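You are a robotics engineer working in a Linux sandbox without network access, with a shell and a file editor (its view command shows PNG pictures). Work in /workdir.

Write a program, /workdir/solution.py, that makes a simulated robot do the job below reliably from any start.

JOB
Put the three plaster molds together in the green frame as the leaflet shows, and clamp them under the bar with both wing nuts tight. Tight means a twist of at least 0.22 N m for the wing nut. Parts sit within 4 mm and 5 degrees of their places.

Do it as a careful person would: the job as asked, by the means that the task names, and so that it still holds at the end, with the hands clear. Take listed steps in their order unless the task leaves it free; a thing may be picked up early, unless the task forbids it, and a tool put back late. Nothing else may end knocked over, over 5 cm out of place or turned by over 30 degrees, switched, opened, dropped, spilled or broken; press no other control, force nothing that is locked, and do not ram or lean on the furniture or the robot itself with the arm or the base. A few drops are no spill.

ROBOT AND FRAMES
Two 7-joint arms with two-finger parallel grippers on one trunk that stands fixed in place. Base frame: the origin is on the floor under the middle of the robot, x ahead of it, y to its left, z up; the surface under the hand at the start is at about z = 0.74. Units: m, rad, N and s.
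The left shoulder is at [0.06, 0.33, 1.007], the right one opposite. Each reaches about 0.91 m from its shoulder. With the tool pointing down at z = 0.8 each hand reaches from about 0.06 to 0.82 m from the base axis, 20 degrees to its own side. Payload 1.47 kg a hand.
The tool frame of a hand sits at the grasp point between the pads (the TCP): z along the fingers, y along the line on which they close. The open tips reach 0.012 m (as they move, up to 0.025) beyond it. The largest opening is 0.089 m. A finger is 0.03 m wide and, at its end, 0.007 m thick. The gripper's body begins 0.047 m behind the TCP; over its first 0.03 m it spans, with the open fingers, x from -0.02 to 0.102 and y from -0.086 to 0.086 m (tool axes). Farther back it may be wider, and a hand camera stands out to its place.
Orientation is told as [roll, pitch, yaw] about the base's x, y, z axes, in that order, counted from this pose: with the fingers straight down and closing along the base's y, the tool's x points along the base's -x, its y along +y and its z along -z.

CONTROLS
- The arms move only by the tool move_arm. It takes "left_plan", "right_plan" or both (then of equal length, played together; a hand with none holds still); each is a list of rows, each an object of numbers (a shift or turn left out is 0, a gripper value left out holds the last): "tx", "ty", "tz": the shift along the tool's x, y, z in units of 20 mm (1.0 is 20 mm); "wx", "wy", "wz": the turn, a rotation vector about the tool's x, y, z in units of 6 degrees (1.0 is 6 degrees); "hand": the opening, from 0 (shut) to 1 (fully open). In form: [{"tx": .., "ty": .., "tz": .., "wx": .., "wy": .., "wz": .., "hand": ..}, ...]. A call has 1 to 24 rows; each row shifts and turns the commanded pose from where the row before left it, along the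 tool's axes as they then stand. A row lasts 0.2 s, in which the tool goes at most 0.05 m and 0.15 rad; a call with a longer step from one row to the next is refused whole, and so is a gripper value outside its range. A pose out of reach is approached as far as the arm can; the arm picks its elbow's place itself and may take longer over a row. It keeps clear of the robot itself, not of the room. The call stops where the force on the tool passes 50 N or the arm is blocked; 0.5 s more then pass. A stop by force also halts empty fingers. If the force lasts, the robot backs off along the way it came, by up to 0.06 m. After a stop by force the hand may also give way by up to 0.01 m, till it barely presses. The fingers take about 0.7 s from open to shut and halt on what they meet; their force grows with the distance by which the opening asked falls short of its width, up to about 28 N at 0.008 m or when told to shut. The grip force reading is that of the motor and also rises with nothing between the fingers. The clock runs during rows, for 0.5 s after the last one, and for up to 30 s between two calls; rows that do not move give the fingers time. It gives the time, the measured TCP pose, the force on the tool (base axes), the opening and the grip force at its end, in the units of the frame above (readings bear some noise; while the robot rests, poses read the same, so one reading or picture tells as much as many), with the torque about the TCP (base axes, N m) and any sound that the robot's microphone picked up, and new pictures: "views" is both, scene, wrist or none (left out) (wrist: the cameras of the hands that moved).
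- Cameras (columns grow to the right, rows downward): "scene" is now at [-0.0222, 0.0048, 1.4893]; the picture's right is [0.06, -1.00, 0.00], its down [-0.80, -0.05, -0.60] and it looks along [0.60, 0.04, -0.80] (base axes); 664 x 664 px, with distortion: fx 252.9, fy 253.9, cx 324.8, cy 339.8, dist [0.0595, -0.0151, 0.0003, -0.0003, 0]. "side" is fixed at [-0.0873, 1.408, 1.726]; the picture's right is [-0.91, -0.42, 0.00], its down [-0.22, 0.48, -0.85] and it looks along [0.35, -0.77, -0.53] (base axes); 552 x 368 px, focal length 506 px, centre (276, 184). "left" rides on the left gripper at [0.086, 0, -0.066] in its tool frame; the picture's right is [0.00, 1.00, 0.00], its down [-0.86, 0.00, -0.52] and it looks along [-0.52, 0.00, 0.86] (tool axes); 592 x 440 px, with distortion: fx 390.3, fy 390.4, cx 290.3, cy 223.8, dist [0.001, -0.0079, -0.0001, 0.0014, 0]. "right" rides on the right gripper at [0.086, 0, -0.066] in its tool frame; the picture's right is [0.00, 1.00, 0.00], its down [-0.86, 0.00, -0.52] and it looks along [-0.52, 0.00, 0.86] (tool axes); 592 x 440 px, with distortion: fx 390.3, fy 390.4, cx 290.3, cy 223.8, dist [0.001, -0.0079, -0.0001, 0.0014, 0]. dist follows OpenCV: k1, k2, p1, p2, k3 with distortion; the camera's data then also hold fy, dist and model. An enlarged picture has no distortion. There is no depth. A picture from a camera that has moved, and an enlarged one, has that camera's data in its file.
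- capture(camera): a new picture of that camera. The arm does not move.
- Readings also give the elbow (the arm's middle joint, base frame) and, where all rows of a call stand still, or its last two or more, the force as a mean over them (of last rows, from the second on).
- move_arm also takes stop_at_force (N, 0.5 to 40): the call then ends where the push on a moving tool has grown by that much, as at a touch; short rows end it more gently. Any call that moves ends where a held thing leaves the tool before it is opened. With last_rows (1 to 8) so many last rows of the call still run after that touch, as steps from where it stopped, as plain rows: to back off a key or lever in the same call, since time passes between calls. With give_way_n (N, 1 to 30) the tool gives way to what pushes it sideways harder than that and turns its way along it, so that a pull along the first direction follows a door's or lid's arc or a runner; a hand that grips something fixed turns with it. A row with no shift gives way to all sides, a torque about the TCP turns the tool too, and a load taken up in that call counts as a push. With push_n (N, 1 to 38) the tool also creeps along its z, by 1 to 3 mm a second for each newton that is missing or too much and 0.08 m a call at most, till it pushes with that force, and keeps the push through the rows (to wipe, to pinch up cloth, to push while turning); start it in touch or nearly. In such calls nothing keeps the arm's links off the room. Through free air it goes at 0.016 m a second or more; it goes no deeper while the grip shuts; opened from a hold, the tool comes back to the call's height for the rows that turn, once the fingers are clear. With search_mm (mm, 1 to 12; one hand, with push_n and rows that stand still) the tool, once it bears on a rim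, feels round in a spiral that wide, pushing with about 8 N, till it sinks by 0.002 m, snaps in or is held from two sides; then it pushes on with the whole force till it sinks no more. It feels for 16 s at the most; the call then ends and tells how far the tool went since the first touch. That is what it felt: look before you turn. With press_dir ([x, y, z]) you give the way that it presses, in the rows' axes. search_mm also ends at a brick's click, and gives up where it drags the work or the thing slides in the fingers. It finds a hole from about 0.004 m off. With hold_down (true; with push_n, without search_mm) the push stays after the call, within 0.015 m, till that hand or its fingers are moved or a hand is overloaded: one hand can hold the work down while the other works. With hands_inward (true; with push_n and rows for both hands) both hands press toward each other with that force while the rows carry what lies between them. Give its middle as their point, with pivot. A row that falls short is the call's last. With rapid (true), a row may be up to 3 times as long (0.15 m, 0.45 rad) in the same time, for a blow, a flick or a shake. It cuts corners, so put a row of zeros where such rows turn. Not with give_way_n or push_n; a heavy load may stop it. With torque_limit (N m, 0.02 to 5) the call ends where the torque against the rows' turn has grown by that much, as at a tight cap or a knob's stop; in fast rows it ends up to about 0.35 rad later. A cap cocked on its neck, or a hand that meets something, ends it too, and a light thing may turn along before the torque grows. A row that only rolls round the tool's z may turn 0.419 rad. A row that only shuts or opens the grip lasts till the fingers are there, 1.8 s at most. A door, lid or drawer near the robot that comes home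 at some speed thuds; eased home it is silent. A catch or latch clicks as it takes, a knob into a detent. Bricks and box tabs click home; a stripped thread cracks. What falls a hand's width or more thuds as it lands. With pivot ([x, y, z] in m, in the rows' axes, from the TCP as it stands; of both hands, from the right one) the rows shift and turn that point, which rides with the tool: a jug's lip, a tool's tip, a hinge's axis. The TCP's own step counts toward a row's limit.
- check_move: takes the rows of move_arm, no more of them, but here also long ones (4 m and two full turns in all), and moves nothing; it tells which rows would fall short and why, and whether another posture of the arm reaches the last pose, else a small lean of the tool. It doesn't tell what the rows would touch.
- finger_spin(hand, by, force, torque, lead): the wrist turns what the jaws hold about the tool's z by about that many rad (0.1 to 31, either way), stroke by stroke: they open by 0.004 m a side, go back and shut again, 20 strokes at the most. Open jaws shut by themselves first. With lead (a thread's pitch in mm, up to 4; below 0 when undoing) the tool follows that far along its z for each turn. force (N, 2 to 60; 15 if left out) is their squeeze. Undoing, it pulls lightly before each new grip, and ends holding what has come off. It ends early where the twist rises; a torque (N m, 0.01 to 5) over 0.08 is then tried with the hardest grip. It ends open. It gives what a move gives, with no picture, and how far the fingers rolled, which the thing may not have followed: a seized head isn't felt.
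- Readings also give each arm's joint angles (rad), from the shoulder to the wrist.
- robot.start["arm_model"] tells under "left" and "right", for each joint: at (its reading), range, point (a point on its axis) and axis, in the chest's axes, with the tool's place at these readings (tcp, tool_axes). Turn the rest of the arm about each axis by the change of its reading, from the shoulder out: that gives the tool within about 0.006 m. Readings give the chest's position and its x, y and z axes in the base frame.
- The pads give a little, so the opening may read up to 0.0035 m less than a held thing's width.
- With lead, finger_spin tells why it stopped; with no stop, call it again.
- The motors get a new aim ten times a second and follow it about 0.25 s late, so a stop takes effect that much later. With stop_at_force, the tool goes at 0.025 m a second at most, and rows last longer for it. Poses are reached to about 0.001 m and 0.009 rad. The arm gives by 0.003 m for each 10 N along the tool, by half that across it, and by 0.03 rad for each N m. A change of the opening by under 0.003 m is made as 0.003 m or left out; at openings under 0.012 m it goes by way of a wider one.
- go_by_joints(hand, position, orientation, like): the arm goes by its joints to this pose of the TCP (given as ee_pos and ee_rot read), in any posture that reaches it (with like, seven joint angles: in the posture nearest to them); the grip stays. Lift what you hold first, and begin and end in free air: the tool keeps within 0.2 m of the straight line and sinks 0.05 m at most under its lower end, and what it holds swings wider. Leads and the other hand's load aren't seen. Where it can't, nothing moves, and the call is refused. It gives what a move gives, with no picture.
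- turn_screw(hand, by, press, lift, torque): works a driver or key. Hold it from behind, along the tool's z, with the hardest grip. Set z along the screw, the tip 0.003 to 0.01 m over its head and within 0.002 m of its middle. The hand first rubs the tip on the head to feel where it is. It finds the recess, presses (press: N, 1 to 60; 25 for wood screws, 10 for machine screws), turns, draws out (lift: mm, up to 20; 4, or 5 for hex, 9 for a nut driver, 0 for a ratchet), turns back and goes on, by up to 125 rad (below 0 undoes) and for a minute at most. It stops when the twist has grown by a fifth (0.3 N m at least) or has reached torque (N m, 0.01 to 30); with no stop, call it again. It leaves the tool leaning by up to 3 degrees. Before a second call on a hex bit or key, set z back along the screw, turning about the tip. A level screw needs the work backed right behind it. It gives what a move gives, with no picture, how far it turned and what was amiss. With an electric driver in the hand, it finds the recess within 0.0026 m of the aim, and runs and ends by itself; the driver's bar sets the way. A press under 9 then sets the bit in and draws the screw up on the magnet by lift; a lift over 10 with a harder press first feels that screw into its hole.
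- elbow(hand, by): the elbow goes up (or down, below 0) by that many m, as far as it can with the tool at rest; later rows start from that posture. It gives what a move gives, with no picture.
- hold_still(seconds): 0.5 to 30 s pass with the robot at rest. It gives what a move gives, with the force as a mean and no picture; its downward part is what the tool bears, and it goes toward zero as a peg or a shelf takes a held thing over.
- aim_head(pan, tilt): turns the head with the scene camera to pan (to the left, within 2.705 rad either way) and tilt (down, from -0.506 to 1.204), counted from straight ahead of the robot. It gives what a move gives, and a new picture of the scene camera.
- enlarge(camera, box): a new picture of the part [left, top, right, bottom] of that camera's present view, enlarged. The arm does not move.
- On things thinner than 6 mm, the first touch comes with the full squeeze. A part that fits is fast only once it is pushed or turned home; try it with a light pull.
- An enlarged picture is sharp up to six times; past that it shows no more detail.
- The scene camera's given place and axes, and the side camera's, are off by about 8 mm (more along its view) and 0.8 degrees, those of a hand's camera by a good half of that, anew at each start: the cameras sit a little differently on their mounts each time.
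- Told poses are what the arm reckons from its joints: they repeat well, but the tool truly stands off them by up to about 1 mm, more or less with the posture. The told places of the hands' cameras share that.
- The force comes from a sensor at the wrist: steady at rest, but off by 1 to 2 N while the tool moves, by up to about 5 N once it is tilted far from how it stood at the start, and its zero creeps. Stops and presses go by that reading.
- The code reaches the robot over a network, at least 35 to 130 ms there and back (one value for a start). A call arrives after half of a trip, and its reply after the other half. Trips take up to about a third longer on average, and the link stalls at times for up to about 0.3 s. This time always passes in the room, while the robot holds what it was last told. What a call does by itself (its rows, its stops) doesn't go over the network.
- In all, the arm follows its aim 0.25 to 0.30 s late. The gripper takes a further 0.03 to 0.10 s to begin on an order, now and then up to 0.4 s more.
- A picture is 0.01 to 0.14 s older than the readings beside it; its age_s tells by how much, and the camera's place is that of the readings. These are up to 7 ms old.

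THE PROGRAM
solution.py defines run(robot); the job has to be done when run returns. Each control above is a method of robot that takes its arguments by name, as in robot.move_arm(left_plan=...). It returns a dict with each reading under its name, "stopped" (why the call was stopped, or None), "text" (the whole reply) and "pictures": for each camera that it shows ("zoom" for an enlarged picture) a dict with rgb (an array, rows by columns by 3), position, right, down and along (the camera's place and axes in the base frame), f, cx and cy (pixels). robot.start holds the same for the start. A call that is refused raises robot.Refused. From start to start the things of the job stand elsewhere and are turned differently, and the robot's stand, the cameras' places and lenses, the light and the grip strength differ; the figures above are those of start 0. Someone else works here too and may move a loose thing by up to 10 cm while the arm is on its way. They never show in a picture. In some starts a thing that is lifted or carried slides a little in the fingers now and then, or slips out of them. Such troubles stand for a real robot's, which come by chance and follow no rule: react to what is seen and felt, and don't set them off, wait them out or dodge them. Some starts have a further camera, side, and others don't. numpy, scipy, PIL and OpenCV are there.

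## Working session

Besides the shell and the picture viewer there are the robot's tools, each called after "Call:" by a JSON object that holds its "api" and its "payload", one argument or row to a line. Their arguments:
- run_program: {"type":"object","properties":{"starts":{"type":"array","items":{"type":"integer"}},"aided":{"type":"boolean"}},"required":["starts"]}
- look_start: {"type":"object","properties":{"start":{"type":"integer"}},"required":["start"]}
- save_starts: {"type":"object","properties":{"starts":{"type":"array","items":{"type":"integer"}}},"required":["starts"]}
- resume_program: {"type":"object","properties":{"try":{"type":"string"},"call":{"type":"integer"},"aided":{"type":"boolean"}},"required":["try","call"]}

Start 0 reads:
t: 0.0
left_ee_pos: [0.4055, 0.2229, 1.0349]
left_ee_rot: [0.0, 0.0, 0.0]
left_contact_force: [0.0, 0.0, 0.0]
left_ft_torque: [0.0, 0.0, 0.0]
left_gripper_width: 0.0888
left_grasp_force: 0.0
left_joint angles: [0.649, -0.417, -0.29, 2.234, -0.12, 1.311, -2.728]
left_elbow: [0.011, 0.3861, 1.2951]
right_ee_pos: [0.371, -0.1259, 1.091]
right_ee_rot: [0.001, -0.002, 0.002]
right_contact_force: [0.0, 0.0, 0.0]
right_ft_torque: [0.0, 0.0, 0.0]
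right_gripper_width: 0.0888
right_grasp_force: 0.0
right_joint angles: [1.045, -0.391, -0.37, 2.042, -0.138, 1.466, -2.428]
right_elbow: [0.0431, -0.397, 1.2969]
chest position: [0.0001, 0.0001, 1.0069]
chest axes: [[1.0, 0.0004, 0.0], [-0.0004, 1.0, 0.0], [0.0, 0.0, 1.0]]
head pan, tilt: [0.061, 0.932]
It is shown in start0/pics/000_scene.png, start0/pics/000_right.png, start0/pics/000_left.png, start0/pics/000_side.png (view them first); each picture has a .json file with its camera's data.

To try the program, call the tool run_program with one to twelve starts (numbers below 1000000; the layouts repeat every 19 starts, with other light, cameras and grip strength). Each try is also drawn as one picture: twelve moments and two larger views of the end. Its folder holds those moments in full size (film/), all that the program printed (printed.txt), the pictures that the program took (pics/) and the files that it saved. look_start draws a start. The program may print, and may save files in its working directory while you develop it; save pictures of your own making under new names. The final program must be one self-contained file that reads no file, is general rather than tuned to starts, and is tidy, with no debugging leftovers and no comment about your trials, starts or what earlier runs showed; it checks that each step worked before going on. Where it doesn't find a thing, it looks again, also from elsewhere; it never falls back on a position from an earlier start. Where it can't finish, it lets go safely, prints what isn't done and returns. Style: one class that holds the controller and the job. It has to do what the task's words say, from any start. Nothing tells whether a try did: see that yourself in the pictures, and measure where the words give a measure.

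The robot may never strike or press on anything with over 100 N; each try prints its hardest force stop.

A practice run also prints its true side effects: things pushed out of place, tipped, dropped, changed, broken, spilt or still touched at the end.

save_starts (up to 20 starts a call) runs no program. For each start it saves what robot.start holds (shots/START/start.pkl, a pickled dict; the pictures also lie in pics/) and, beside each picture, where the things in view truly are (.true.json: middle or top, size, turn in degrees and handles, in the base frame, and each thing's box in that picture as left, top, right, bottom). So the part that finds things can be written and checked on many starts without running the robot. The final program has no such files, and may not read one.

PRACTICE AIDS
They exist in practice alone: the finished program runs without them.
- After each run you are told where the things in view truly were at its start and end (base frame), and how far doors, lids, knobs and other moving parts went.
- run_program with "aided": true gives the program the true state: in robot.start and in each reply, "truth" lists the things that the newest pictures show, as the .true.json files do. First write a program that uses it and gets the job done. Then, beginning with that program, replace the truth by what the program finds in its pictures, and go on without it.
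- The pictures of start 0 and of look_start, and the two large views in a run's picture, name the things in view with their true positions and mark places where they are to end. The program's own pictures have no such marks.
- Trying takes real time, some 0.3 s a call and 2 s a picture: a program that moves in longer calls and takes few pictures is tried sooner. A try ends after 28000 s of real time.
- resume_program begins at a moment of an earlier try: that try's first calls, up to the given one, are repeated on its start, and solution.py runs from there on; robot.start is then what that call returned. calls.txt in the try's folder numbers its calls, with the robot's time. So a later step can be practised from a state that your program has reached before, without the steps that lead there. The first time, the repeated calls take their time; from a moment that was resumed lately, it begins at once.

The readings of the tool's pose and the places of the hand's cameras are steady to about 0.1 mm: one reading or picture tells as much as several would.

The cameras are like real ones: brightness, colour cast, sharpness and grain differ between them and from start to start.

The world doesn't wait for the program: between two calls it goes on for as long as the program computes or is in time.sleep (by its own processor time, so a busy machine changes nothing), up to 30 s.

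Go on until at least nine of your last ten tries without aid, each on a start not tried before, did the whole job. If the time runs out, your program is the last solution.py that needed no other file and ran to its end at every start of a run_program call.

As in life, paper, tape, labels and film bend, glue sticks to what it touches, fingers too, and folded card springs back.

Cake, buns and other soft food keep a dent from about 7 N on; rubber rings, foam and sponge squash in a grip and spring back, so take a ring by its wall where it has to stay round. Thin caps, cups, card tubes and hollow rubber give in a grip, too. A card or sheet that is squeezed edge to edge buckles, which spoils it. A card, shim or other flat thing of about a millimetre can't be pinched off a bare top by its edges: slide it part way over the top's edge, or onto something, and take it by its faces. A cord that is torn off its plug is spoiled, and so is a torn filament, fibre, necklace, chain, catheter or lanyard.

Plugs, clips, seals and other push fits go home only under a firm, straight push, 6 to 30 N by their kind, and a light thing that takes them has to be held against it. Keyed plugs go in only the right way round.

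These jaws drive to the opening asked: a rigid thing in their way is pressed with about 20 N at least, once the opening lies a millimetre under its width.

```bash
cd /workdir; ls -laR . | head -60; for f in start0/pics/*.json; do echo $f; cat $f; echo; done; nproc; free -g; python -V
```

```text
.:
total 16
drwxr-xr-x  4 agent agent 4096 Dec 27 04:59 .
drwxr-xr-x 22 root  root  4096 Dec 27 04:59 ..
drwxr-xr-x  2 agent agent 4096 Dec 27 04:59 pics
drwxr-xr-x  3 agent agent 4096 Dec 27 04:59 start0

./pics:
total 8
drwxr-xr-x 2 agent agent 4096 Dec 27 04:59 .
drwxr-xr-x 4 agent agent 4096 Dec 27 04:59 ..

./start0:
total 12
drwxr-xr-x 3 agent agent 4096 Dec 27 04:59 .
drwxr-xr-x 4 agent agent 4096 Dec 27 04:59 ..
drwxr-xr-x 2 agent agent 4096 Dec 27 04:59 pics

./start0/pics:
total 1456
drwxr-xr-x 2 agent agent   4096 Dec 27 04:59 .
drwxr-xr-x 3 agent agent   4096 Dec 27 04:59 ..
-rw-r--r-- 1 agent agent    267 Jan  1  1970 000_left.json
-rw-r--r-- 1 agent agent 369796 Jan  1  1970 000_left.png
-rw-r--r-- 1 agent agent    275 Jan  1  1970 000_right.json
-rw-r--r-- 1 agent agent 296870 Jan  1  1970 000_right.png
-rw-r--r-- 1 agent agent    278 Jan  1  1970 000_scene.json
-rw-r--r-- 1 agent agent 493398 Jan  1  1970 000_scene.png
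-rw-r--r-- 1 agent agent    195 Jan  1  1970 000_side.json
-rw-r--r-- 1 agent agent 296702 Jan  1  1970 000_side.png
start0/pics/000_left.json
{"position": [0.32, 0.2232, 1.1022], "right": [0.0, 1.0, -0.0001], "down": [0.8561, -0.0, 0.5167], "along": [0.5167, -0.0001, -0.8561], "f": 390.3, "cx": 290.3, "cy": 223.8, "fy": 390.4, "dist": [0.001, -0.0079, -0.0001, 0.0014, 0], "model": "radial", "age_s": 0.038}
start0/pics/000_right.json
{"position": [0.2844, -0.1253, 1.1573], "right": [-0.0015, 1.0, 0.0028], "down": [0.8558, -0.0001, 0.5173], "along": [0.5173, 0.0032, -0.8558], "f": 390.3, "cx": 290.3, "cy": 223.8, "fy": 390.4, "dist": [0.001, -0.0079, -0.0001, 0.0014, 0], "model": "radial", "age_s": 0.028}
start0/pics/000_scene.json
{"position": [-0.0222, 0.0048, 1.4893], "right": [0.0609, -0.9981, 0.0], "down": [-0.8013, -0.0489, -0.5962], "along": [0.5951, 0.0363, -0.8028], "f": 252.9, "cx": 324.8, "cy": 339.8, "fy": 253.9, "dist": [0.0595, -0.0151, 0.0003, -0.0003, 0], "model": "radial", "age_s": 0.028}
start0/pics/000_side.json
{"position": [-0.0873, 1.408, 1.726], "right": [-0.9083, -0.4183, 0.0], "down": [-0.2219, 0.4819, -0.8477], "along": [0.3546, -0.77, -0.5305], "f": 505.5, "cx": 276.0, "cy": 184.0, "age_s": 0.09}
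2
               total        used        free      shared  buff/cache   available
Mem:               3           0           3           0           0           3
Swap:              0           0           0
Python 3.13.15
```

View /workdir/start0/pics/000_scene.png

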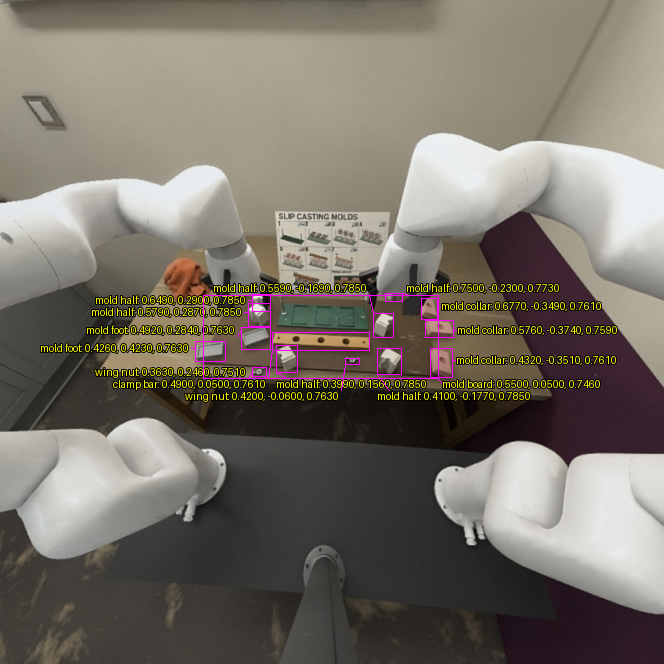

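View /workdir/start0/pics/000_right.png

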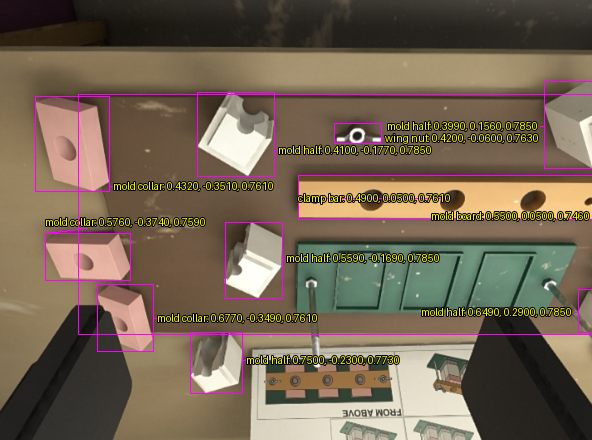

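View /workdir/start0/pics/000_left.png

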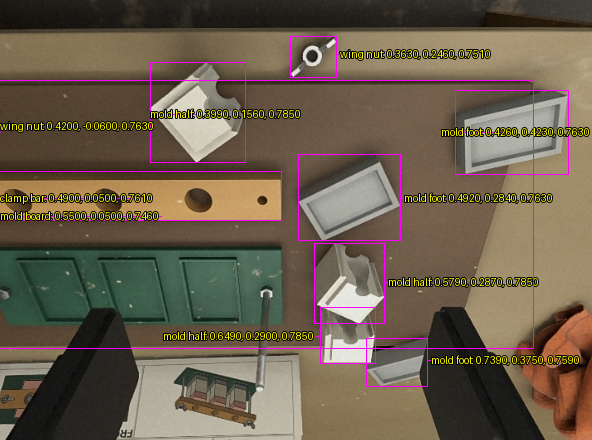

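View /workdir/start0/pics/000_side.png

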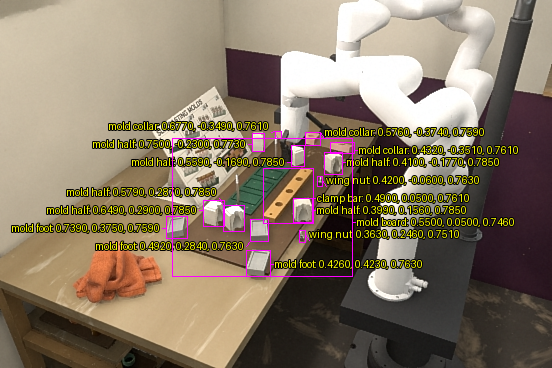

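Call:
{"api": "save_starts", "payload": {
  "starts": [0,1,2,3,4,5,6,7,8,9,10,11,12,13,14,15,16,17,18]
}}

```text
shots/0: start.pkl, pics/000_scene.true.json, pics/000_right.true.json, pics/000_left.true.json, pics/000_side.true.json
shots/1: start.pkl, pics/000_scene.true.json, pics/000_right.true.json, pics/000_left.true.json, pics/000_side.true.json
shots/2: start.pkl, pics/000_scene.true.json, pics/000_right.true.json, pics/000_left.true.json, pics/000_side.true.json
shots/3: start.pkl, pics/000_scene.true.json, pics/000_right.true.json, pics/000_left.true.json, pics/000_side.true.json
shots/4: start.pkl, pics/000_scene.true.json, pics/000_right.true.json, pics/000_left.true.json, pics/000_side.true.json
shots/5: start.pkl, pics/000_scene.true.json, pics/000_right.true.json, pics/000_left.true.json, pics/000_side.true.json
shots/6: start.pkl, pics/000_scene.true.json, pics/000_right.true.json, pics/000_left.true.json, pics/000_side.true.json
shots/7: start.pkl, pics/000_scene.true.json, pics/000_right.true.json, pics/000_left.true.json, pics/000_side.true.json
shots/8: start.pkl, pics/000_scene.true.json, pics/000_right.true.json, pics/000_left.true.json, pics/000_side.true.json
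shots/9: start.pkl, pics/000_scene.true.json, pics/000_right.true.json, pics/000_left.true.json, pics/000_side.true.json
shots/10: start.pkl, pics/000_scene.true.json, pics/000_right.true.json, pics/000_left.true.json, pics/000_side.true.json
shots/11: start.pkl, pics/000_scene.true.json, pics/000_right.true.json, pics/000_left.true.json, pics/000_side.true.json
shots/12: start.pkl, pics/000_scene.true.json, pics/000_right.true.json, pics/000_left.true.json, pics/000_side.true.json
shots/13: start.pkl, pics/000_scene.true.json, pics/000_right.true.json, pics/000_left.true.json, pics/000_side.true.json
shots/14: start.pkl, pics/000_scene.true.json, pics/000_right.true.json, pics/000_left.true.json, pics/000_side.true.json
shots/15: start.pkl, pics/000_scene.true.json, pics/000_right.true.json, pics/000_left.true.json, pics/000_side.true.json
shots/16: start.pkl, pics/000_scene.true.json, pics/000_right.true.json, pics/000_left.true.json, pics/000_side.true.json
shots/17: start.pkl, pics/000_scene.true.json, pics/000_right.true.json, pics/000_left.true.json, pics/000_side.true.json
shots/18: start.pkl, pics/000_scene.true.json, pics/000_right.true.json, pics/000_left.true.json, pics/000_side.true.json
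```

```bash
cd /workdir; ls -R shots | head -40; cat shots/0/pics/*scene.true.json
```

```text
shots:
0
1
10
11
12
13
14
15
16
17
18
2
3
4
5
6
7
8
9

shots/0:
pics
start.pkl

shots/0/pics:
000_left.json
000_left.png
000_left.true.json
000_right.json
000_right.png
000_right.true.json
000_scene.json
000_scene.png
000_scene.true.json
000_side.json
000_side.png
000_side.true.json

shots/1:
{"time_s": 0.0, "things": [{"name": "mold foot", "centre": [0.739, 0.375, 0.759], "size": [0.052, 0.084, 0.022], "yaw": 30.0, "tilt": 11, "foot_top_z": [0.74, 0.777]}, {"name": "mold half", "centre": [0.649, 0.29, 0.785], "size": [0.052, 0.044, 0.066], "yaw": -90.0, "tilt": 0, "foot_top_z": [0.752, 0.818], "box": [252, 294, 270, 311]}, {"name": "mold half", "centre": [0.75, -0.23, 0.773], "size": [0.052, 0.044, 0.066], "yaw": -66.0, "tilt": 0, "foot_top_z": [0.74, 0.806], "box": [385, 293, 402, 301]}, {"name": "mold collar", "centre": [0.576, -0.374, 0.759], "size": [0.052, 0.084, 0.024], "yaw": -175.0, "tilt": 9, "foot_top_z": [0.74, 0.777], "box": [425, 320, 453, 337]}, {"name": "mold foot", "centre": [0.492, 0.284, 0.763], "size": [0.052, 0.084, 0.022], "yaw": 29.0, "tilt": 0, "foot_top_z": [0.752, 0.774], "box": [241, 327, 270, 349]}, {"name": "mold half", "centre": [0.579, 0.287, 0.785], "size": [0.052, 0.044, 0.066], "yaw": -120.0, "tilt": 0, "foot_top_z": [0.752, 0.818], "box": [248, 303, 270, 326]}, {"name": "mold half", "centre": [0.559, -0.169, 0.785], "size": [0.052, 0.044, 0.066], "yaw": -31.0, "tilt": 0, "foot_top_z": [0.752, 0.818], "box": [373, 313, 393, 337]}, {"name": "mold collar", "centre": [0.677, -0.349, 0.761], "size": [0.052, 0.084, 0.024], "yaw": 90.0, "tilt": 23, "foot_top_z": [0.74, 0.782], "box": [421, 298, 437, 319]}, {"name": "mold foot", "centre": [0.426, 0.423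, 0.763], "size": [0.052, 0.084, 0.022], "yaw": 14.0, "tilt": 0, "foot_top_z": [0.752, 0.774], "box": [195, 341, 225, 361]}, {"name": "mold half", "centre": [0.399, 0.156, 0.785], "size": [0.052, 0.044, 0.066], "yaw": -146.0, "tilt": 0, "foot_top_z": [0.752, 0.818], "box": [276, 345, 297, 372]}, {"name": "mold half", "centre": [0.41, -0.177, 0.785], "size": [0.052, 0.044, 0.066], "yaw": -123.0, "tilt": 0, "foot_top_z": [0.752, 0.818], "box": [377, 348, 401, 374]}, {"name": "mold collar", "centre": [0.432, -0.351, 0.761], "size": [0.052, 0.084, 0.024], "yaw": -96.0, "tilt": 18, "foot_top_z": [0.74, 0.782], "box": [430, 348, 452, 377]}, {"name": "clamp bar", "centre": [0.49, 0.05, 0.761], "size": [0.336, 0.044, 0.018], "yaw": -90.0, "tilt": 0, "foot_top_z": [0.752, 0.77], "box": [272, 332, 369, 350]}, {"name": "wing nut", "centre": [0.363, 0.246, 0.751], "size": [0.046, 0.019, 0.023], "yaw": 128.0, "tilt": 0, "foot_top_z": [0.74, 0.763], "box": [252, 367, 266, 376]}, {"name": "wing nut", "centre": [0.42, -0.06, 0.763], "size": [0.046, 0.019, 0.023], "yaw": -90.0, "tilt": 0, "foot_top_z": [0.752, 0.775], "box": [345, 358, 359, 364]}, {"name": "mold board", "centre": [0.55, 0.05, 0.746], "size": [0.78, 0.33, 0.012], "yaw": -90.0, "tilt": 0, "foot_top_z": [0.74, 0.752], "box": [203, 295, 438, 378]}]}
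```

```bash
cd /workdir; cat > dump.py <<'E'
import json,sys,pickle
for s in range(19):
    print('--- start',s)
    th={}
    for c in ['scene','left','right','side']:
        try: d=json.load(open(f'shots/{s}/pics/000_{c}.true.json'))
        except: continue
        for t in d['things']:
            th[(t['name'],tuple(t['centre']))]=t
    for k in sorted(th):
        t=th[k]; print('  ',t['name'],t['centre'],t['size'],t['yaw'],t['tilt'],{a:b for a,b in t.items() if a not in('name','centre','size','yaw','tilt','box','foot_top_z')})
E
python dump.py | head -130; python -c "
import pickle
d=pickle.load(open('shots/0/start.pkl','rb'))
for k,v in d.items():
    if k=='pictures':
        for c,p in v.items(): print(c,{a:(b if a!='rgb' else b.shape) for a,b in p.items()})
    else: print(k,repr(v))
"
```

```text
--- start 0
   clamp bar [0.49, 0.05, 0.761] [0.336, 0.044, 0.018] -90.0 0 {}
   mold board [0.55, 0.05, 0.746] [0.78, 0.33, 0.012] -90.0 0 {}
   mold collar [0.432, -0.351, 0.761] [0.052, 0.084, 0.024] -96.0 18 {}
   mold collar [0.576, -0.374, 0.759] [0.052, 0.084, 0.024] -175.0 9 {}
   mold collar [0.677, -0.349, 0.761] [0.052, 0.084, 0.024] 90.0 23 {}
   mold foot [0.426, 0.423, 0.763] [0.052, 0.084, 0.022] 14.0 0 {}
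   mold foot [0.492, 0.284, 0.763] [0.052, 0.084, 0.022] 29.0 0 {}
   mold foot [0.739, 0.375, 0.759] [0.052, 0.084, 0.022] 30.0 11 {}
   mold half [0.399, 0.156, 0.785] [0.052, 0.044, 0.066] -146.0 0 {}
   mold half [0.41, -0.177, 0.785] [0.052, 0.044, 0.066] -123.0 0 {}
   mold half [0.559, -0.169, 0.785] [0.052, 0.044, 0.066] -31.0 0 {}
   mold half [0.579, 0.287, 0.785] [0.052, 0.044, 0.066] -120.0 0 {}
   mold half [0.649, 0.29, 0.785] [0.052, 0.044, 0.066] -90.0 0 {}
   mold half [0.75, -0.23, 0.773] [0.052, 0.044, 0.066] -66.0 0 {}
   wing nut [0.363, 0.246, 0.751] [0.046, 0.019, 0.023] 128.0 0 {}
   wing nut [0.42, -0.06, 0.763] [0.046, 0.019, 0.023] -90.0 0 {}
--- start 1
   clamp bar [0.39, -0.05, 0.761] [0.336, 0.044, 0.018] -90.0 0 {}
   mold board [0.45, -0.05, 0.746] [0.78, 0.33, 0.012] -90.0 0 {}
   mold collar [0.38, -0.45, 0.762] [0.052, 0.084, 0.024] 168.0 13 {}
   mold collar [0.485, -0.385, 0.764] [0.052, 0.084, 0.024] -94.0 0 {}
   mold collar [0.591, -0.473, 0.759] [0.052, 0.084, 0.024] -12.0 9 {}
   mold foot [0.321, 0.322, 0.763] [0.052, 0.084, 0.022] -108.0 0 {}
   mold foot [0.45, 0.285, 0.763] [0.052, 0.084, 0.022] -90.0 0 {}
   mold foot [0.565, 0.285, 0.763] [0.052, 0.084, 0.022] -90.0 0 {}
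   mold half [0.295, -0.216, 0.785] [0.052, 0.044, 0.066] -35.0 0 {}
   mold half [0.351, 0.205, 0.785] [0.052, 0.044, 0.066] 99.0 0 {}
   mold half [0.43, -0.269, 0.785] [0.052, 0.044, 0.066] -174.0 0 {}
   mold half [0.449, 0.19, 0.785] [0.052, 0.044, 0.066] -90.0 0 {}
   mold half [0.55, 0.194, 0.785] [0.052, 0.044, 0.066] -131.0 0 {}
   mold half [0.643, -0.308, 0.773] [0.052, 0.044, 0.066] 0.0 0 {}
   wing nut [0.264, 0.167, 0.751] [0.046, 0.019, 0.023] 113.0 0 {}
   wing nut [0.319, -0.079, 0.759] [0.046, 0.019, 0.023] -172.0 119 {}
--- start 2
   clamp bar [0.34, 0.05, 0.761] [0.336, 0.044, 0.018] -90.0 0 {}
   mold collar [0.348, -0.282, 0.764] [0.052, 0.084, 0.024] -115.0 0 {}
   mold collar [0.391, -0.367, 0.752] [0.052, 0.084, 0.024] 90.0 0 {}
   mold collar [0.506, -0.36, 0.761] [0.052, 0.084, 0.024] 160.0 10 {}
   mold foot [0.283, 0.354, 0.763] [0.052, 0.084, 0.022] -111.0 0 {}
   mold foot [0.4, 0.385, 0.763] [0.052, 0.084, 0.022] -90.0 0 {}
   mold foot [0.59, 0.357, 0.757] [0.052, 0.084, 0.022] 177.0 15 {}
   mold frame [0.46, 0.05, 0.821] [0.336, 0.112, 0.139] -90.0 0 {}
   mold half [0.264, 0.242, 0.785] [0.052, 0.044, 0.066] -68.0 0 {}
   mold half [0.301, -0.19, 0.785] [0.052, 0.044, 0.066] 90.0 0 {}
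   mold half [0.39, 0.286, 0.785] [0.052, 0.044, 0.066] 109.0 0 {}
   mold half [0.413, -0.19, 0.785] [0.052, 0.044, 0.066] 102.0 0 {}
   mold half [0.476, 0.284, 0.785] [0.052, 0.044, 0.066] 14.0 0 {}
   mold half [0.497, -0.18, 0.785] [0.052, 0.044, 0.066] -175.0 0 {}
   wing nut [0.236, -0.101, 0.757] [0.046, 0.019, 0.023] -44.0 141 {}
   wing nut [0.277, 0.003, 0.759] [0.046, 0.019, 0.023] 47.0 119 {}
--- start 3
   clamp bar [0.34, 0.0, 0.761] [0.336, 0.044, 0.018] -90.0 0 {}
   mold collar [0.3, -0.428, 0.758] [0.052, 0.084, 0.024] -178.0 9 {}
   mold collar [0.398, -0.433, 0.758] [0.052, 0.084, 0.024] 129.0 8 {}
   mold collar [0.548, -0.359, 0.764] [0.052, 0.084, 0.024] -55.0 0 {}
   mold foot [0.276, 0.369, 0.763] [0.052, 0.084, 0.022] -67.0 0 {}
   mold foot [0.409, 0.326, 0.763] [0.052, 0.084, 0.022] 77.0 0 {}
   mold foot [0.571, 0.326, 0.762] [0.052, 0.084, 0.022] -110.0 13 {}
   mold frame [0.46, 0.0, 0.821] [0.336, 0.112, 0.139] -90.0 0 {}
   mold half [0.279, -0.233, 0.785] [0.052, 0.044, 0.066] 82.0 0 {}
   mold half [0.313, 0.239, 0.785] [0.052, 0.044, 0.066] -10.0 0 {}
   mold half [0.399, 0.24, 0.785] [0.052, 0.044, 0.066] -90.0 0 {}
   mold half [0.423, -0.214, 0.785] [0.052, 0.044, 0.066] 170.0 0 {}
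   mold half [0.472, 0.249, 0.785] [0.052, 0.044, 0.066] 170.0 0 {}
   mold half [0.61, -0.312, 0.766] [0.052, 0.044, 0.066] -105.0 90 {}
   wing nut [0.252, 0.041, 0.759] [0.046, 0.019, 0.023] 135.0 119 {}
   wing nut [0.265, -0.017, 0.759] [0.046, 0.019, 0.023] 152.0 119 {}
--- start 4
   clamp bar [0.34, 0.0, 0.761] [0.336, 0.044, 0.018] -90.0 0 {}
   mold collar [0.28, -0.411, 0.76] [0.052, 0.084, 0.024] -39.0 10 {}
   mold collar [0.404, -0.42, 0.752] [0.052, 0.084, 0.024] -87.0 0 {}
   mold collar [0.538, -0.427, 0.758] [0.052, 0.084, 0.024] 4.0 9 {}
   mold foot [0.274, 0.388, 0.763] [0.052, 0.084, 0.022] 73.0 0 {}
   mold foot [0.4, 0.335, 0.763] [0.052, 0.084, 0.022] -90.0 0 {}
   mold foot [0.589, 0.312, 0.759] [0.052, 0.084, 0.022] 66.0 10 {}
   mold frame [0.46, 0.0, 0.821] [0.336, 0.112, 0.139] -90.0 0 {}
   mold half [0.293, 0.3, 0.785] [0.052, 0.044, 0.066] 37.0 0 {}
   mold half [0.313, -0.226, 0.785] [0.052, 0.044, 0.066] -45.0 0 {}
   mold half [0.399, 0.245, 0.785] [0.052, 0.044, 0.066] -10.0 0 {}
   mold half [0.401, -0.24, 0.785] [0.052, 0.044, 0.066] 90.0 0 {}
   mold half [0.482, 0.232, 0.785] [0.052, 0.044, 0.066] 11.0 0 {}
   mold half [0.501, -0.24, 0.785] [0.052, 0.044, 0.066] 90.0 0 {}
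   wing nut [0.261, -0.069, 0.759] [0.046, 0.019, 0.023] -173.0 119 {}
   wing nut [0.262, 0.16, 0.759] [0.046, 0.019, 0.023] -150.0 119 {}
--- start 5
   clamp bar [0.44, 0.05, 0.761] [0.336, 0.044, 0.018] -90.0 0 {}
   mold board [0.5, 0.05, 0.746] [0.78, 0.33, 0.012] -90.0 0 {}
   mold collar [0.385, -0.285, 0.764] [0.052, 0.084, 0.024] -90.0 0 {}
   mold collar [0.427, -0.375, 0.759] [0.052, 0.084, 0.024] -19.0 8 {}
   mold collar [0.603, -0.312, 0.764] [0.052, 0.084, 0.024] 27.0 0 {}
   mold foot [0.37, 0.446, 0.762] [0.052, 0.084, 0.022] 115.0 16 {}
   mold foot [0.532, 0.374, 0.763] [0.052, 0.084, 0.022] 100.0 0 {}
   mold foot [0.7, 0.406, 0.758] [0.052, 0.084, 0.022] -63.0 8 {}
   mold half [0.346, -0.198, 0.785] [0.052, 0.044, 0.066] -80.0 0 {}
   mold half [0.414, 0.309, 0.785] [0.052, 0.044, 0.066] -5.0 0 {}
   mold half [0.499, 0.29, 0.785] [0.052, 0.044, 0.066] -90.0 0 {}
   mold half [0.537, -0.165, 0.785] [0.052, 0.044, 0.066] 88.0 0 {}
   mold half [0.599, 0.29, 0.785] [0.052, 0.044, 0.066] -90.0 0 {}
   mold half [0.601, -0.19, 0.785] [0.052, 0.044, 0.066] 90.0 0 {}
   wing nut [0.351, 0.04, 0.759] [0.046, 0.019, 0.023] 94.0 119 {}
   wing nut [0.368, -0.055, 0.759] [0.046, 0.019, 0.023] 68.0 119 {}
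--- start 6
   clamp bar [0.39, 0.05, 0.761] [0.336, 0.044, 0.018] -90.0 0 {}
   mold collar [0.401, -0.381, 0.758] [0.052, 0.084, 0.024] 175.0 9 {}
   mold collar [0.45, -0.285, 0.764] [0.052, 0.084, 0.024] -90.0 0 {}
   mold collar [0.581, -0.32, 0.764] [0.052, 0.084, 0.024] -33.0 0 {}
   mold foot [0.303, 0.429, 0.763] [0.052, 0.084, 0.022] 169.0 0 {}
   mold foot [0.45, 0.385, 0.763] [0.052, 0.084, 0.022] -90.0 0 {}
   mold foot [0.625, 0.395, 0.761] [0.052, 0.084, 0.022] 57.0 12 {}
   mold frame [0.51, 0.05, 0.821] [0.336, 0.112, 0.139] -90.0 0 {}
   mold half [0.303, 0.329, 0.785] [0.052, 0.044, 0.066] 81.0 0 {}
   mold half [0.337, -0.193, 0.785] [0.052, 0.044, 0.066] -107.0 0 {}
   mold half [0.449, 0.29, 0.785] [0.052, 0.044, 0.066] -90.0 0 {}
   mold half [0.468, -0.16, 0.785] [0.052, 0.044, 0.066] 96.0 0 {}
   mold half [0.601, 0.265, 0.785] [0.052, 0.044, 0.066] 148.0 0 {}
   mold half [0.662, -0.218, 0.773] [0.052, 0.044, 0.066] 137.0 0 {}
   wing nut [0.32, -0.344, 0.753] [0.046, 0.019, 0.023] -163.0 69 {}
   wing nut [0.338, 0.262, 0.759] [0.046, 0.019, 0.023] 40.0 119 {}
--- start 7
   clamp bar [0.39, -0.05, 0.761] [0.336, 0.044, 0.018] -90.0 0 {}
   mold collar [0.335, -0.385, 0.764] [0.052, 0.084, 0.024] -90.0 0 {}
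   mold collar [0.49, -0.457, 0.759] [0.052, 0.084, 0.024] -88.0 17 {}
   mold collar [0.601, -0.426, 0.762] [0.052, 0.084, 0.024] 166.0 9 {}
   mold foot [0.352, 0.35, 0.761] [0.052, 0.084, 0.022] 173.0 13 {}
   mold foot [0.45, 0.285, 0.763] [0.052, 0.084, 0.022] -90.0 0 {}
   mold foot [0.595, 0.277, 0.763] [0.052, 0.084, 0.022] 22.0 0 {}
   mold frame [0.51, -0.05, 0.821] [0.336, 0.112, 0.139] -90.0 0 {}
   mold half [0.311, 0.236, 0.785] [0.052, 0.044, 0.066] -132.0 0 {}
   mold half [0.345, -0.269, 0.785] [0.052, 0.044, 0.066] 12.0 0 {}
stopped None
text 't: 0.0\nleft_ee_pos: [0.4055, 0.2229, 1.0349]\nleft_ee_rot: [0.0, 0.0, 0.0]\nleft_contact_force: [0.0, 0.0, 0.0]\nleft_ft_torque: [0.0, 0.0, 0.0]\nleft_gripper_width: 0.0888\nleft_grasp_force: 0.0\nleft_joint angles: [0.649, -0.417, -0.29, 2.234, -0.12, 1.311, -2.728]\nleft_elbow: [0.011, 0.3861, 1.2951]\nright_ee_pos: [0.371, -0.1259, 1.091]\nright_ee_rot: [0.001, -0.002, 0.002]\nright_contact_force: [0.0, 0.0, 0.0]\nright_ft_torque: [0.0, 0.0, 0.0]\nright_gripper_width: 0.0888\nright_grasp_force: 0.0\nright_joint angles: [1.045, -0.391, -0.37, 2.042, -0.138, 1.466, -2.428]\nright_elbow: [0.0431, -0.397, 1.2969]\nchest position: [0.0001, 0.0001, 1.0069]\nchest axes: [[1.0, 0.0004, 0.0], [-0.0004, 1.0, 0.0], [0.0, 0.0, 1.0]]\nhead pan, tilt: [0.061, 0.932]'
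t 0.0
left_ee_pos [0.4055, 0.2229, 1.0349]
left_ee_rot [0.0, 0.0, 0.0]
left_contact_force [0.0, 0.0, 0.0]
left_ft_torque [0.0, 0.0, 0.0]
left_gripper_width 0.0888
left_grasp_force 0.0
left_joint angles [0.649, -0.417, -0.29, 2.234, -0.12, 1.311, -2.728]
left_elbow [0.011, 0.3861, 1.2951]
right_ee_pos [0.371, -0.1259, 1.091]
right_ee_rot [0.001, -0.002, 0.002]
right_contact_force [0.0, 0.0, 0.0]
right_ft_torque [0.0, 0.0, 0.0]
right_gripper_width 0.0888
right_grasp_force 0.0
right_joint angles [1.045, -0.391, -0.37, 2.042, -0.138, 1.466, -2.428]
right_elbow [0.0431, -0.397, 1.2969]
chest position [0.0001, 0.0001, 1.0069]
chest axes [[1.0, 0.0004, 0.0], [-0.0004, 1.0, 0.0], [0.0, 0.0, 1.0]]
head pan, tilt [0.061, 0.932]
scene {'position': array([-0.0222,  0.0048,  1.4893]), 'right': array([ 0.0609, -0.9981,  0.    ]), 'down': array([-0.8013, -0.0489, -0.5962]), 'along': array([ 0.5951,  0.0363, -0.8028]), 'f': 252.9, 'cx': 324.8, 'cy': 339.8, 'fy': 253.9, 'dist': array([ 0.0595, -0.0151,  0.0003, -0.0003,  0.    ]), 'model': 'radial', 'age_s': 0.028, 'rgb': (664, 664, 3)}
right {'position': array([ 0.2844, -0.1253,  1.1573]), 'right': array([-0.0015,  1.    ,  0.0028]), 'down': array([ 8.558e-01, -1.000e-04,  5.173e-01]), 'along': array([ 0.5173,  0.0032, -0.8558]), 'f': 390.3, 'cx': 290.3, 'cy': 223.8, 'fy': 390.4, 'dist': array([ 0.001 , -0.0079, -0.0001,  0.0014,  0.    ]), 'model': 'radial', 'age_s': 0.028, 'rgb': (440, 592, 3)}
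left {'position': array([0.32  , 0.2232, 1.1022]), 'right': array([ 0.e+00,  1.e+00, -1.e-04]), 'down': array([ 0.8561, -0.    ,  0.5167]), 'along': array([ 5.167e-01, -1.000e-04, -8.561e-01]), 'f': 390.3, 'cx': 290.3, 'cy': 223.8, 'fy': 390.4, 'dist': array([ 0.001 , -0.0079, -0.0001,  0.0014,  0.    ]), 'model': 'radial', 'age_s': 0.038, 'rgb': (440, 592, 3)}
side {'position': array([-0.0873,  1.408 ,  1.726 ]), 'right': array([-0.9083, -0.4183,  0.    ]), 'down': array([-0.2219,  0.4819, -0.8477]), 'along': array([ 0.3546, -0.77  , -0.5305]), 'f': 505.5, 'cx': 276.0, 'cy': 184.0, 'age_s': 0.09, 'rgb': (368, 552, 3)}
arm_model {'left': {'at': [0.64979, -0.41748, -0.2906, 2.23402, -0.12025, 1.31074, -2.72708], 'range': [[-3.05433, 3.05433], [-2.02458, 2.05949], [-3.05433, 3.05433], [-0.05236, 3.15905], [-3.05433, 3.05433], [-1.65806, 3.10669], [-3.05433, 3.05433]], 'point': [[0.06, 0.33, 0.0], [0.06, 0.33, 0.0], [-0.0346, 0.4019, 0.2678], [0.0111, 0.386, 0.2882], [0.336, 0.2534, 0.2747], [0.336, 0.2534, 0.2747], [0.4056, 0.2228, 0.1777]], 'axis': [[0.0, 0.0, -1.0], [0.605, 0.7962, 0.0], [0.3228, -0.2453, -0.9141], [0.3712, 0.9213, -0.1161], [-0.8848, 0.3889, 0.2567], [0.4023, 0.9155, -0.0001], [-0.0003, 0.0003, 1.0]], 'slides': [False, False, False, False, False, False, False], 'tcp': [0.4057, 0.2228, 0.0279], 'tool_axes': [[-1.0, -0.0005, -0.0003], [-0.0005, 1.0, -0.0003], [0.0003, -0.0003, -1.0]]}, 'right': {'at': [1.04528, -0.39113, -0.37018, 2.04186, -0.13788, 1.46538, -2.4281], 'range': [[-3.05433, 3.05433], [-2.02458, 2.05949], [-3.05433, 3.05433], [-0.05236, 3.15905], [-3.05433, 3.05433], [-1.65806, 3.10669], [-3.05433, 3.05433]], 'point': [[0.06, -0.33, 0.0], [0.06, -0.33, 0.0], [0.004, -0.4266, 0.2709], [0.0431, -0.397, 0.2895], [0.3133, -0.1765, 0.3306], [0.3133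, -0.1765, 0.3306], [0.3708, -0.1265, 0.2338]], 'axis': [[0.0, 0.0, 1.0], [-0.8651, 0.5017, 0.0], [-0.1912, -0.3297, 0.9245], [-0.6387, 0.757, 0.1379], [0.751, 0.6523, -0.1029], [-0.6557, 0.7551, 0.0012], [0.001, 0.0024, -1.0]], 'slides': [False, False, False, False, False, False, False], 'tcp': [0.3709, -0.1261, 0.084], 'tool_axes': [[-1.0, -0.0015, -0.001], [-0.0015, 1.0, 0.0024], [0.001, 0.0024, -1.0]]}}
```

```bash
cd /workdir; cat > solution.py <<'E'
import numpy as np
def run(robot):
    r = robot.move_arm(left_plan=[{"ty":2.0,"tz":-0.5}]*5, right_plan=[{"ty":-2.0}]*5)
    print(r['text'])
    print(r.keys())
    r = robot.aim_head(pan=0.06, tilt=0.7)
    print(r['text'])
    r = robot.enlarge(camera='scene', box=[265,265,405,405])
    print(r['text'])
    r = robot.enlarge(camera='scene', box=[275,270,395,350])
    print(r['text'])
E
```

```text
(no output)
```

Call:
{"api": "run_program", "payload": {
  "starts": [0]
}}

```text
start 0: the program ran to its end; ended at 3 s after 4 calls; force stops 0; side effects: none; picture: runs/002_start0/film.png
truly, at the start (base frame, m): mold foot middle [0.739, 0.375, 0.759], turned 30.0 degrees; mold half middle [0.649, 0.29, 0.785], turned -90.0 degrees; mold half middle [0.75, -0.23, 0.773], turned -66.0 degrees; mold collar middle [0.576, -0.374, 0.759], turned -175.0 degrees; mold foot middle [0.492, 0.284, 0.763], turned 29.0 degrees; mold half middle [0.579, 0.287, 0.785], turned -120.0 degrees; mold half middle [0.559, -0.169, 0.785], turned -31.0 degrees; mold collar middle [0.677, -0.349, 0.761], turned 90.0 degrees; mold foot middle [0.426, 0.423, 0.763], turned 14.0 degrees; mold half middle [0.399, 0.156, 0.785], turned -146.0 degrees; mold half middle [0.41, -0.177, 0.785], turned -123.0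 degrees; mold collar middle [0.432, -0.351, 0.761], turned -96.0 degrees; clamp bar middle [0.49, 0.05, 0.761], turned -90.0 degrees; wing nut middle [0.363, 0.246, 0.751], turned 128.0 degrees; wing nut middle [0.42, -0.06, 0.763], turned -90.0 degrees; mold board middle [0.55, 0.05, 0.746], turned -90.0 degrees
truly, at the end (base frame, m): mold foot middle [0.739, 0.375, 0.759], turned 30.0 degrees; mold half middle [0.649, 0.29, 0.785], turned -90.0 degrees; mold half middle [0.75, -0.23, 0.773], turned -66.0 degrees; mold collar middle [0.576, -0.374, 0.759], turned -175.0 degrees; mold foot middle [0.492, 0.284, 0.763], turned 29.0 degrees; mold half middle [0.579, 0.287, 0.785], turned -120.0 degrees; mold half middle [0.559, -0.169, 0.785], turned -31.0 degrees; mold collar middle [0.677, -0.349, 0.761], turned 90.0 degrees; mold foot middle [0.426, 0.423, 0.763], turned 14.0 degrees; mold half middle [0.399, 0.156, 0.785], turned -146.0 degrees; mold half middle [0.41, -0.177, 0.785], turned -123.0 degrees; mold collar middle [0.432, -0.351, 0.761], turned -96.0 degrees; clamp bar middle [0.49, 0.05, 0.761], turned -90.0 degrees; wing nut middle [0.363, 0.246, 0.751], turned 128.0 degrees; wing nut middle [0.42, -0.06, 0.763], turned -90.0 degrees
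t: 1.8
left_ee_pos: [0.4055, 0.4235, 1.0855]
left_ee_rot: [-0.002, -0.002, 0.002]
left_contact_force: [0.0, -0.3, -0.2]
left_ft_torque: [0.04, 0.01, 0.01]
left_gripper_width: 0.0888
left_grasp_force: 0.0
left_joint angles: [0.658, -0.567, -0.679, 2.084, -0.342, 1.52, -3.061]
left_elbow: [-0.017, 0.4308, 1.276]
right_ee_pos: [0.3709, -0.3264, 1.0904]
right_ee_rot: [0.003, -0.002, 0.002]
right_contact_force: [-0.1, 0.0, 0.1]
right_ft_torque: [0.0, -0.01, 0.0]
right_gripper_width: 0.0888
right_grasp_force: 0.1
right_joint angles: [0.857, -0.716, -0.559, 2.183, -0.353, 1.588, -2.737]
right_elbow: [-0.023, -0.468, 1.2571]
left joints allow a turn about the tool's z of: [0.873, -6.283]
right joints allow a turn about the tool's z of: [6.283, -1.396]
chest position: [0.0001, 0.0001, 1.0069]
chest axes: [[1.0, 0.0, 0.0], [0.0, 1.0, 0.0], [0.0, 0.0, 1.0]]
head pan, tilt: [0.061, 0.932]
dict_keys(['stopped', 'text', 't', 'left_ee_pos', 'left_ee_rot', 'left_contact_force', 'left_ft_torque', 'left_gripper_width', 'left_grasp_force', 'left_joint angles', 'left_elbow', 'right_ee_pos', 'right_ee_rot', 'right_contact_force', 'right_ft_torque', 'right_gripper_width', 'right_grasp_force', 'right_joint angles', 'right_elbow', "left joints allow a turn about the tool's z of", "right joints allow a turn about the tool's z of", 'chest position', 'chest axes', 'head pan, tilt', 'pictures'])
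t: 3.0
left_ee_pos: [0.4057, 0.4226, 1.0852]
left_ee_rot: [0.0, 0.0, 0.0]
left_contact_force: [0.0, 0.0, -0.2]
left_ft_torque: [0.0, 0.0, 0.01]
left_gripper_width: 0.0888
left_grasp_force: 0.0
left_joint angles: [0.658, -0.567, -0.675, 2.084, -0.342, 1.52, -3.06]
left_elbow: [-0.017, 0.4308, 1.276]
right_ee_pos: [0.3711, -0.326, 1.0905]
right_ee_rot: [0.001, -0.002, 0.002]
right_contact_force: [-0.1, 0.1, 0.0]
right_ft_torque: [-0.01, -0.03, -0.01]
right_gripper_width: 0.0888
right_grasp_force: 0.0
right_joint angles: [0.857, -0.714, -0.557, 2.183, -0.353, 1.588, -2.735]
right_elbow: [-0.022, -0.468, 1.258]
chest position: [0.0001, 0.0001, 1.0069]
chest axes: [[1.0, 0.0, 0.0], [0.0, 1.0, 0.0], [0.0, 0.0, 1.0]]
head pan, tilt: [0.061, 0.7]
4.77 times; it has an f, cx and cy of its own
5.55 times; it has an f, cx and cy of its own
```

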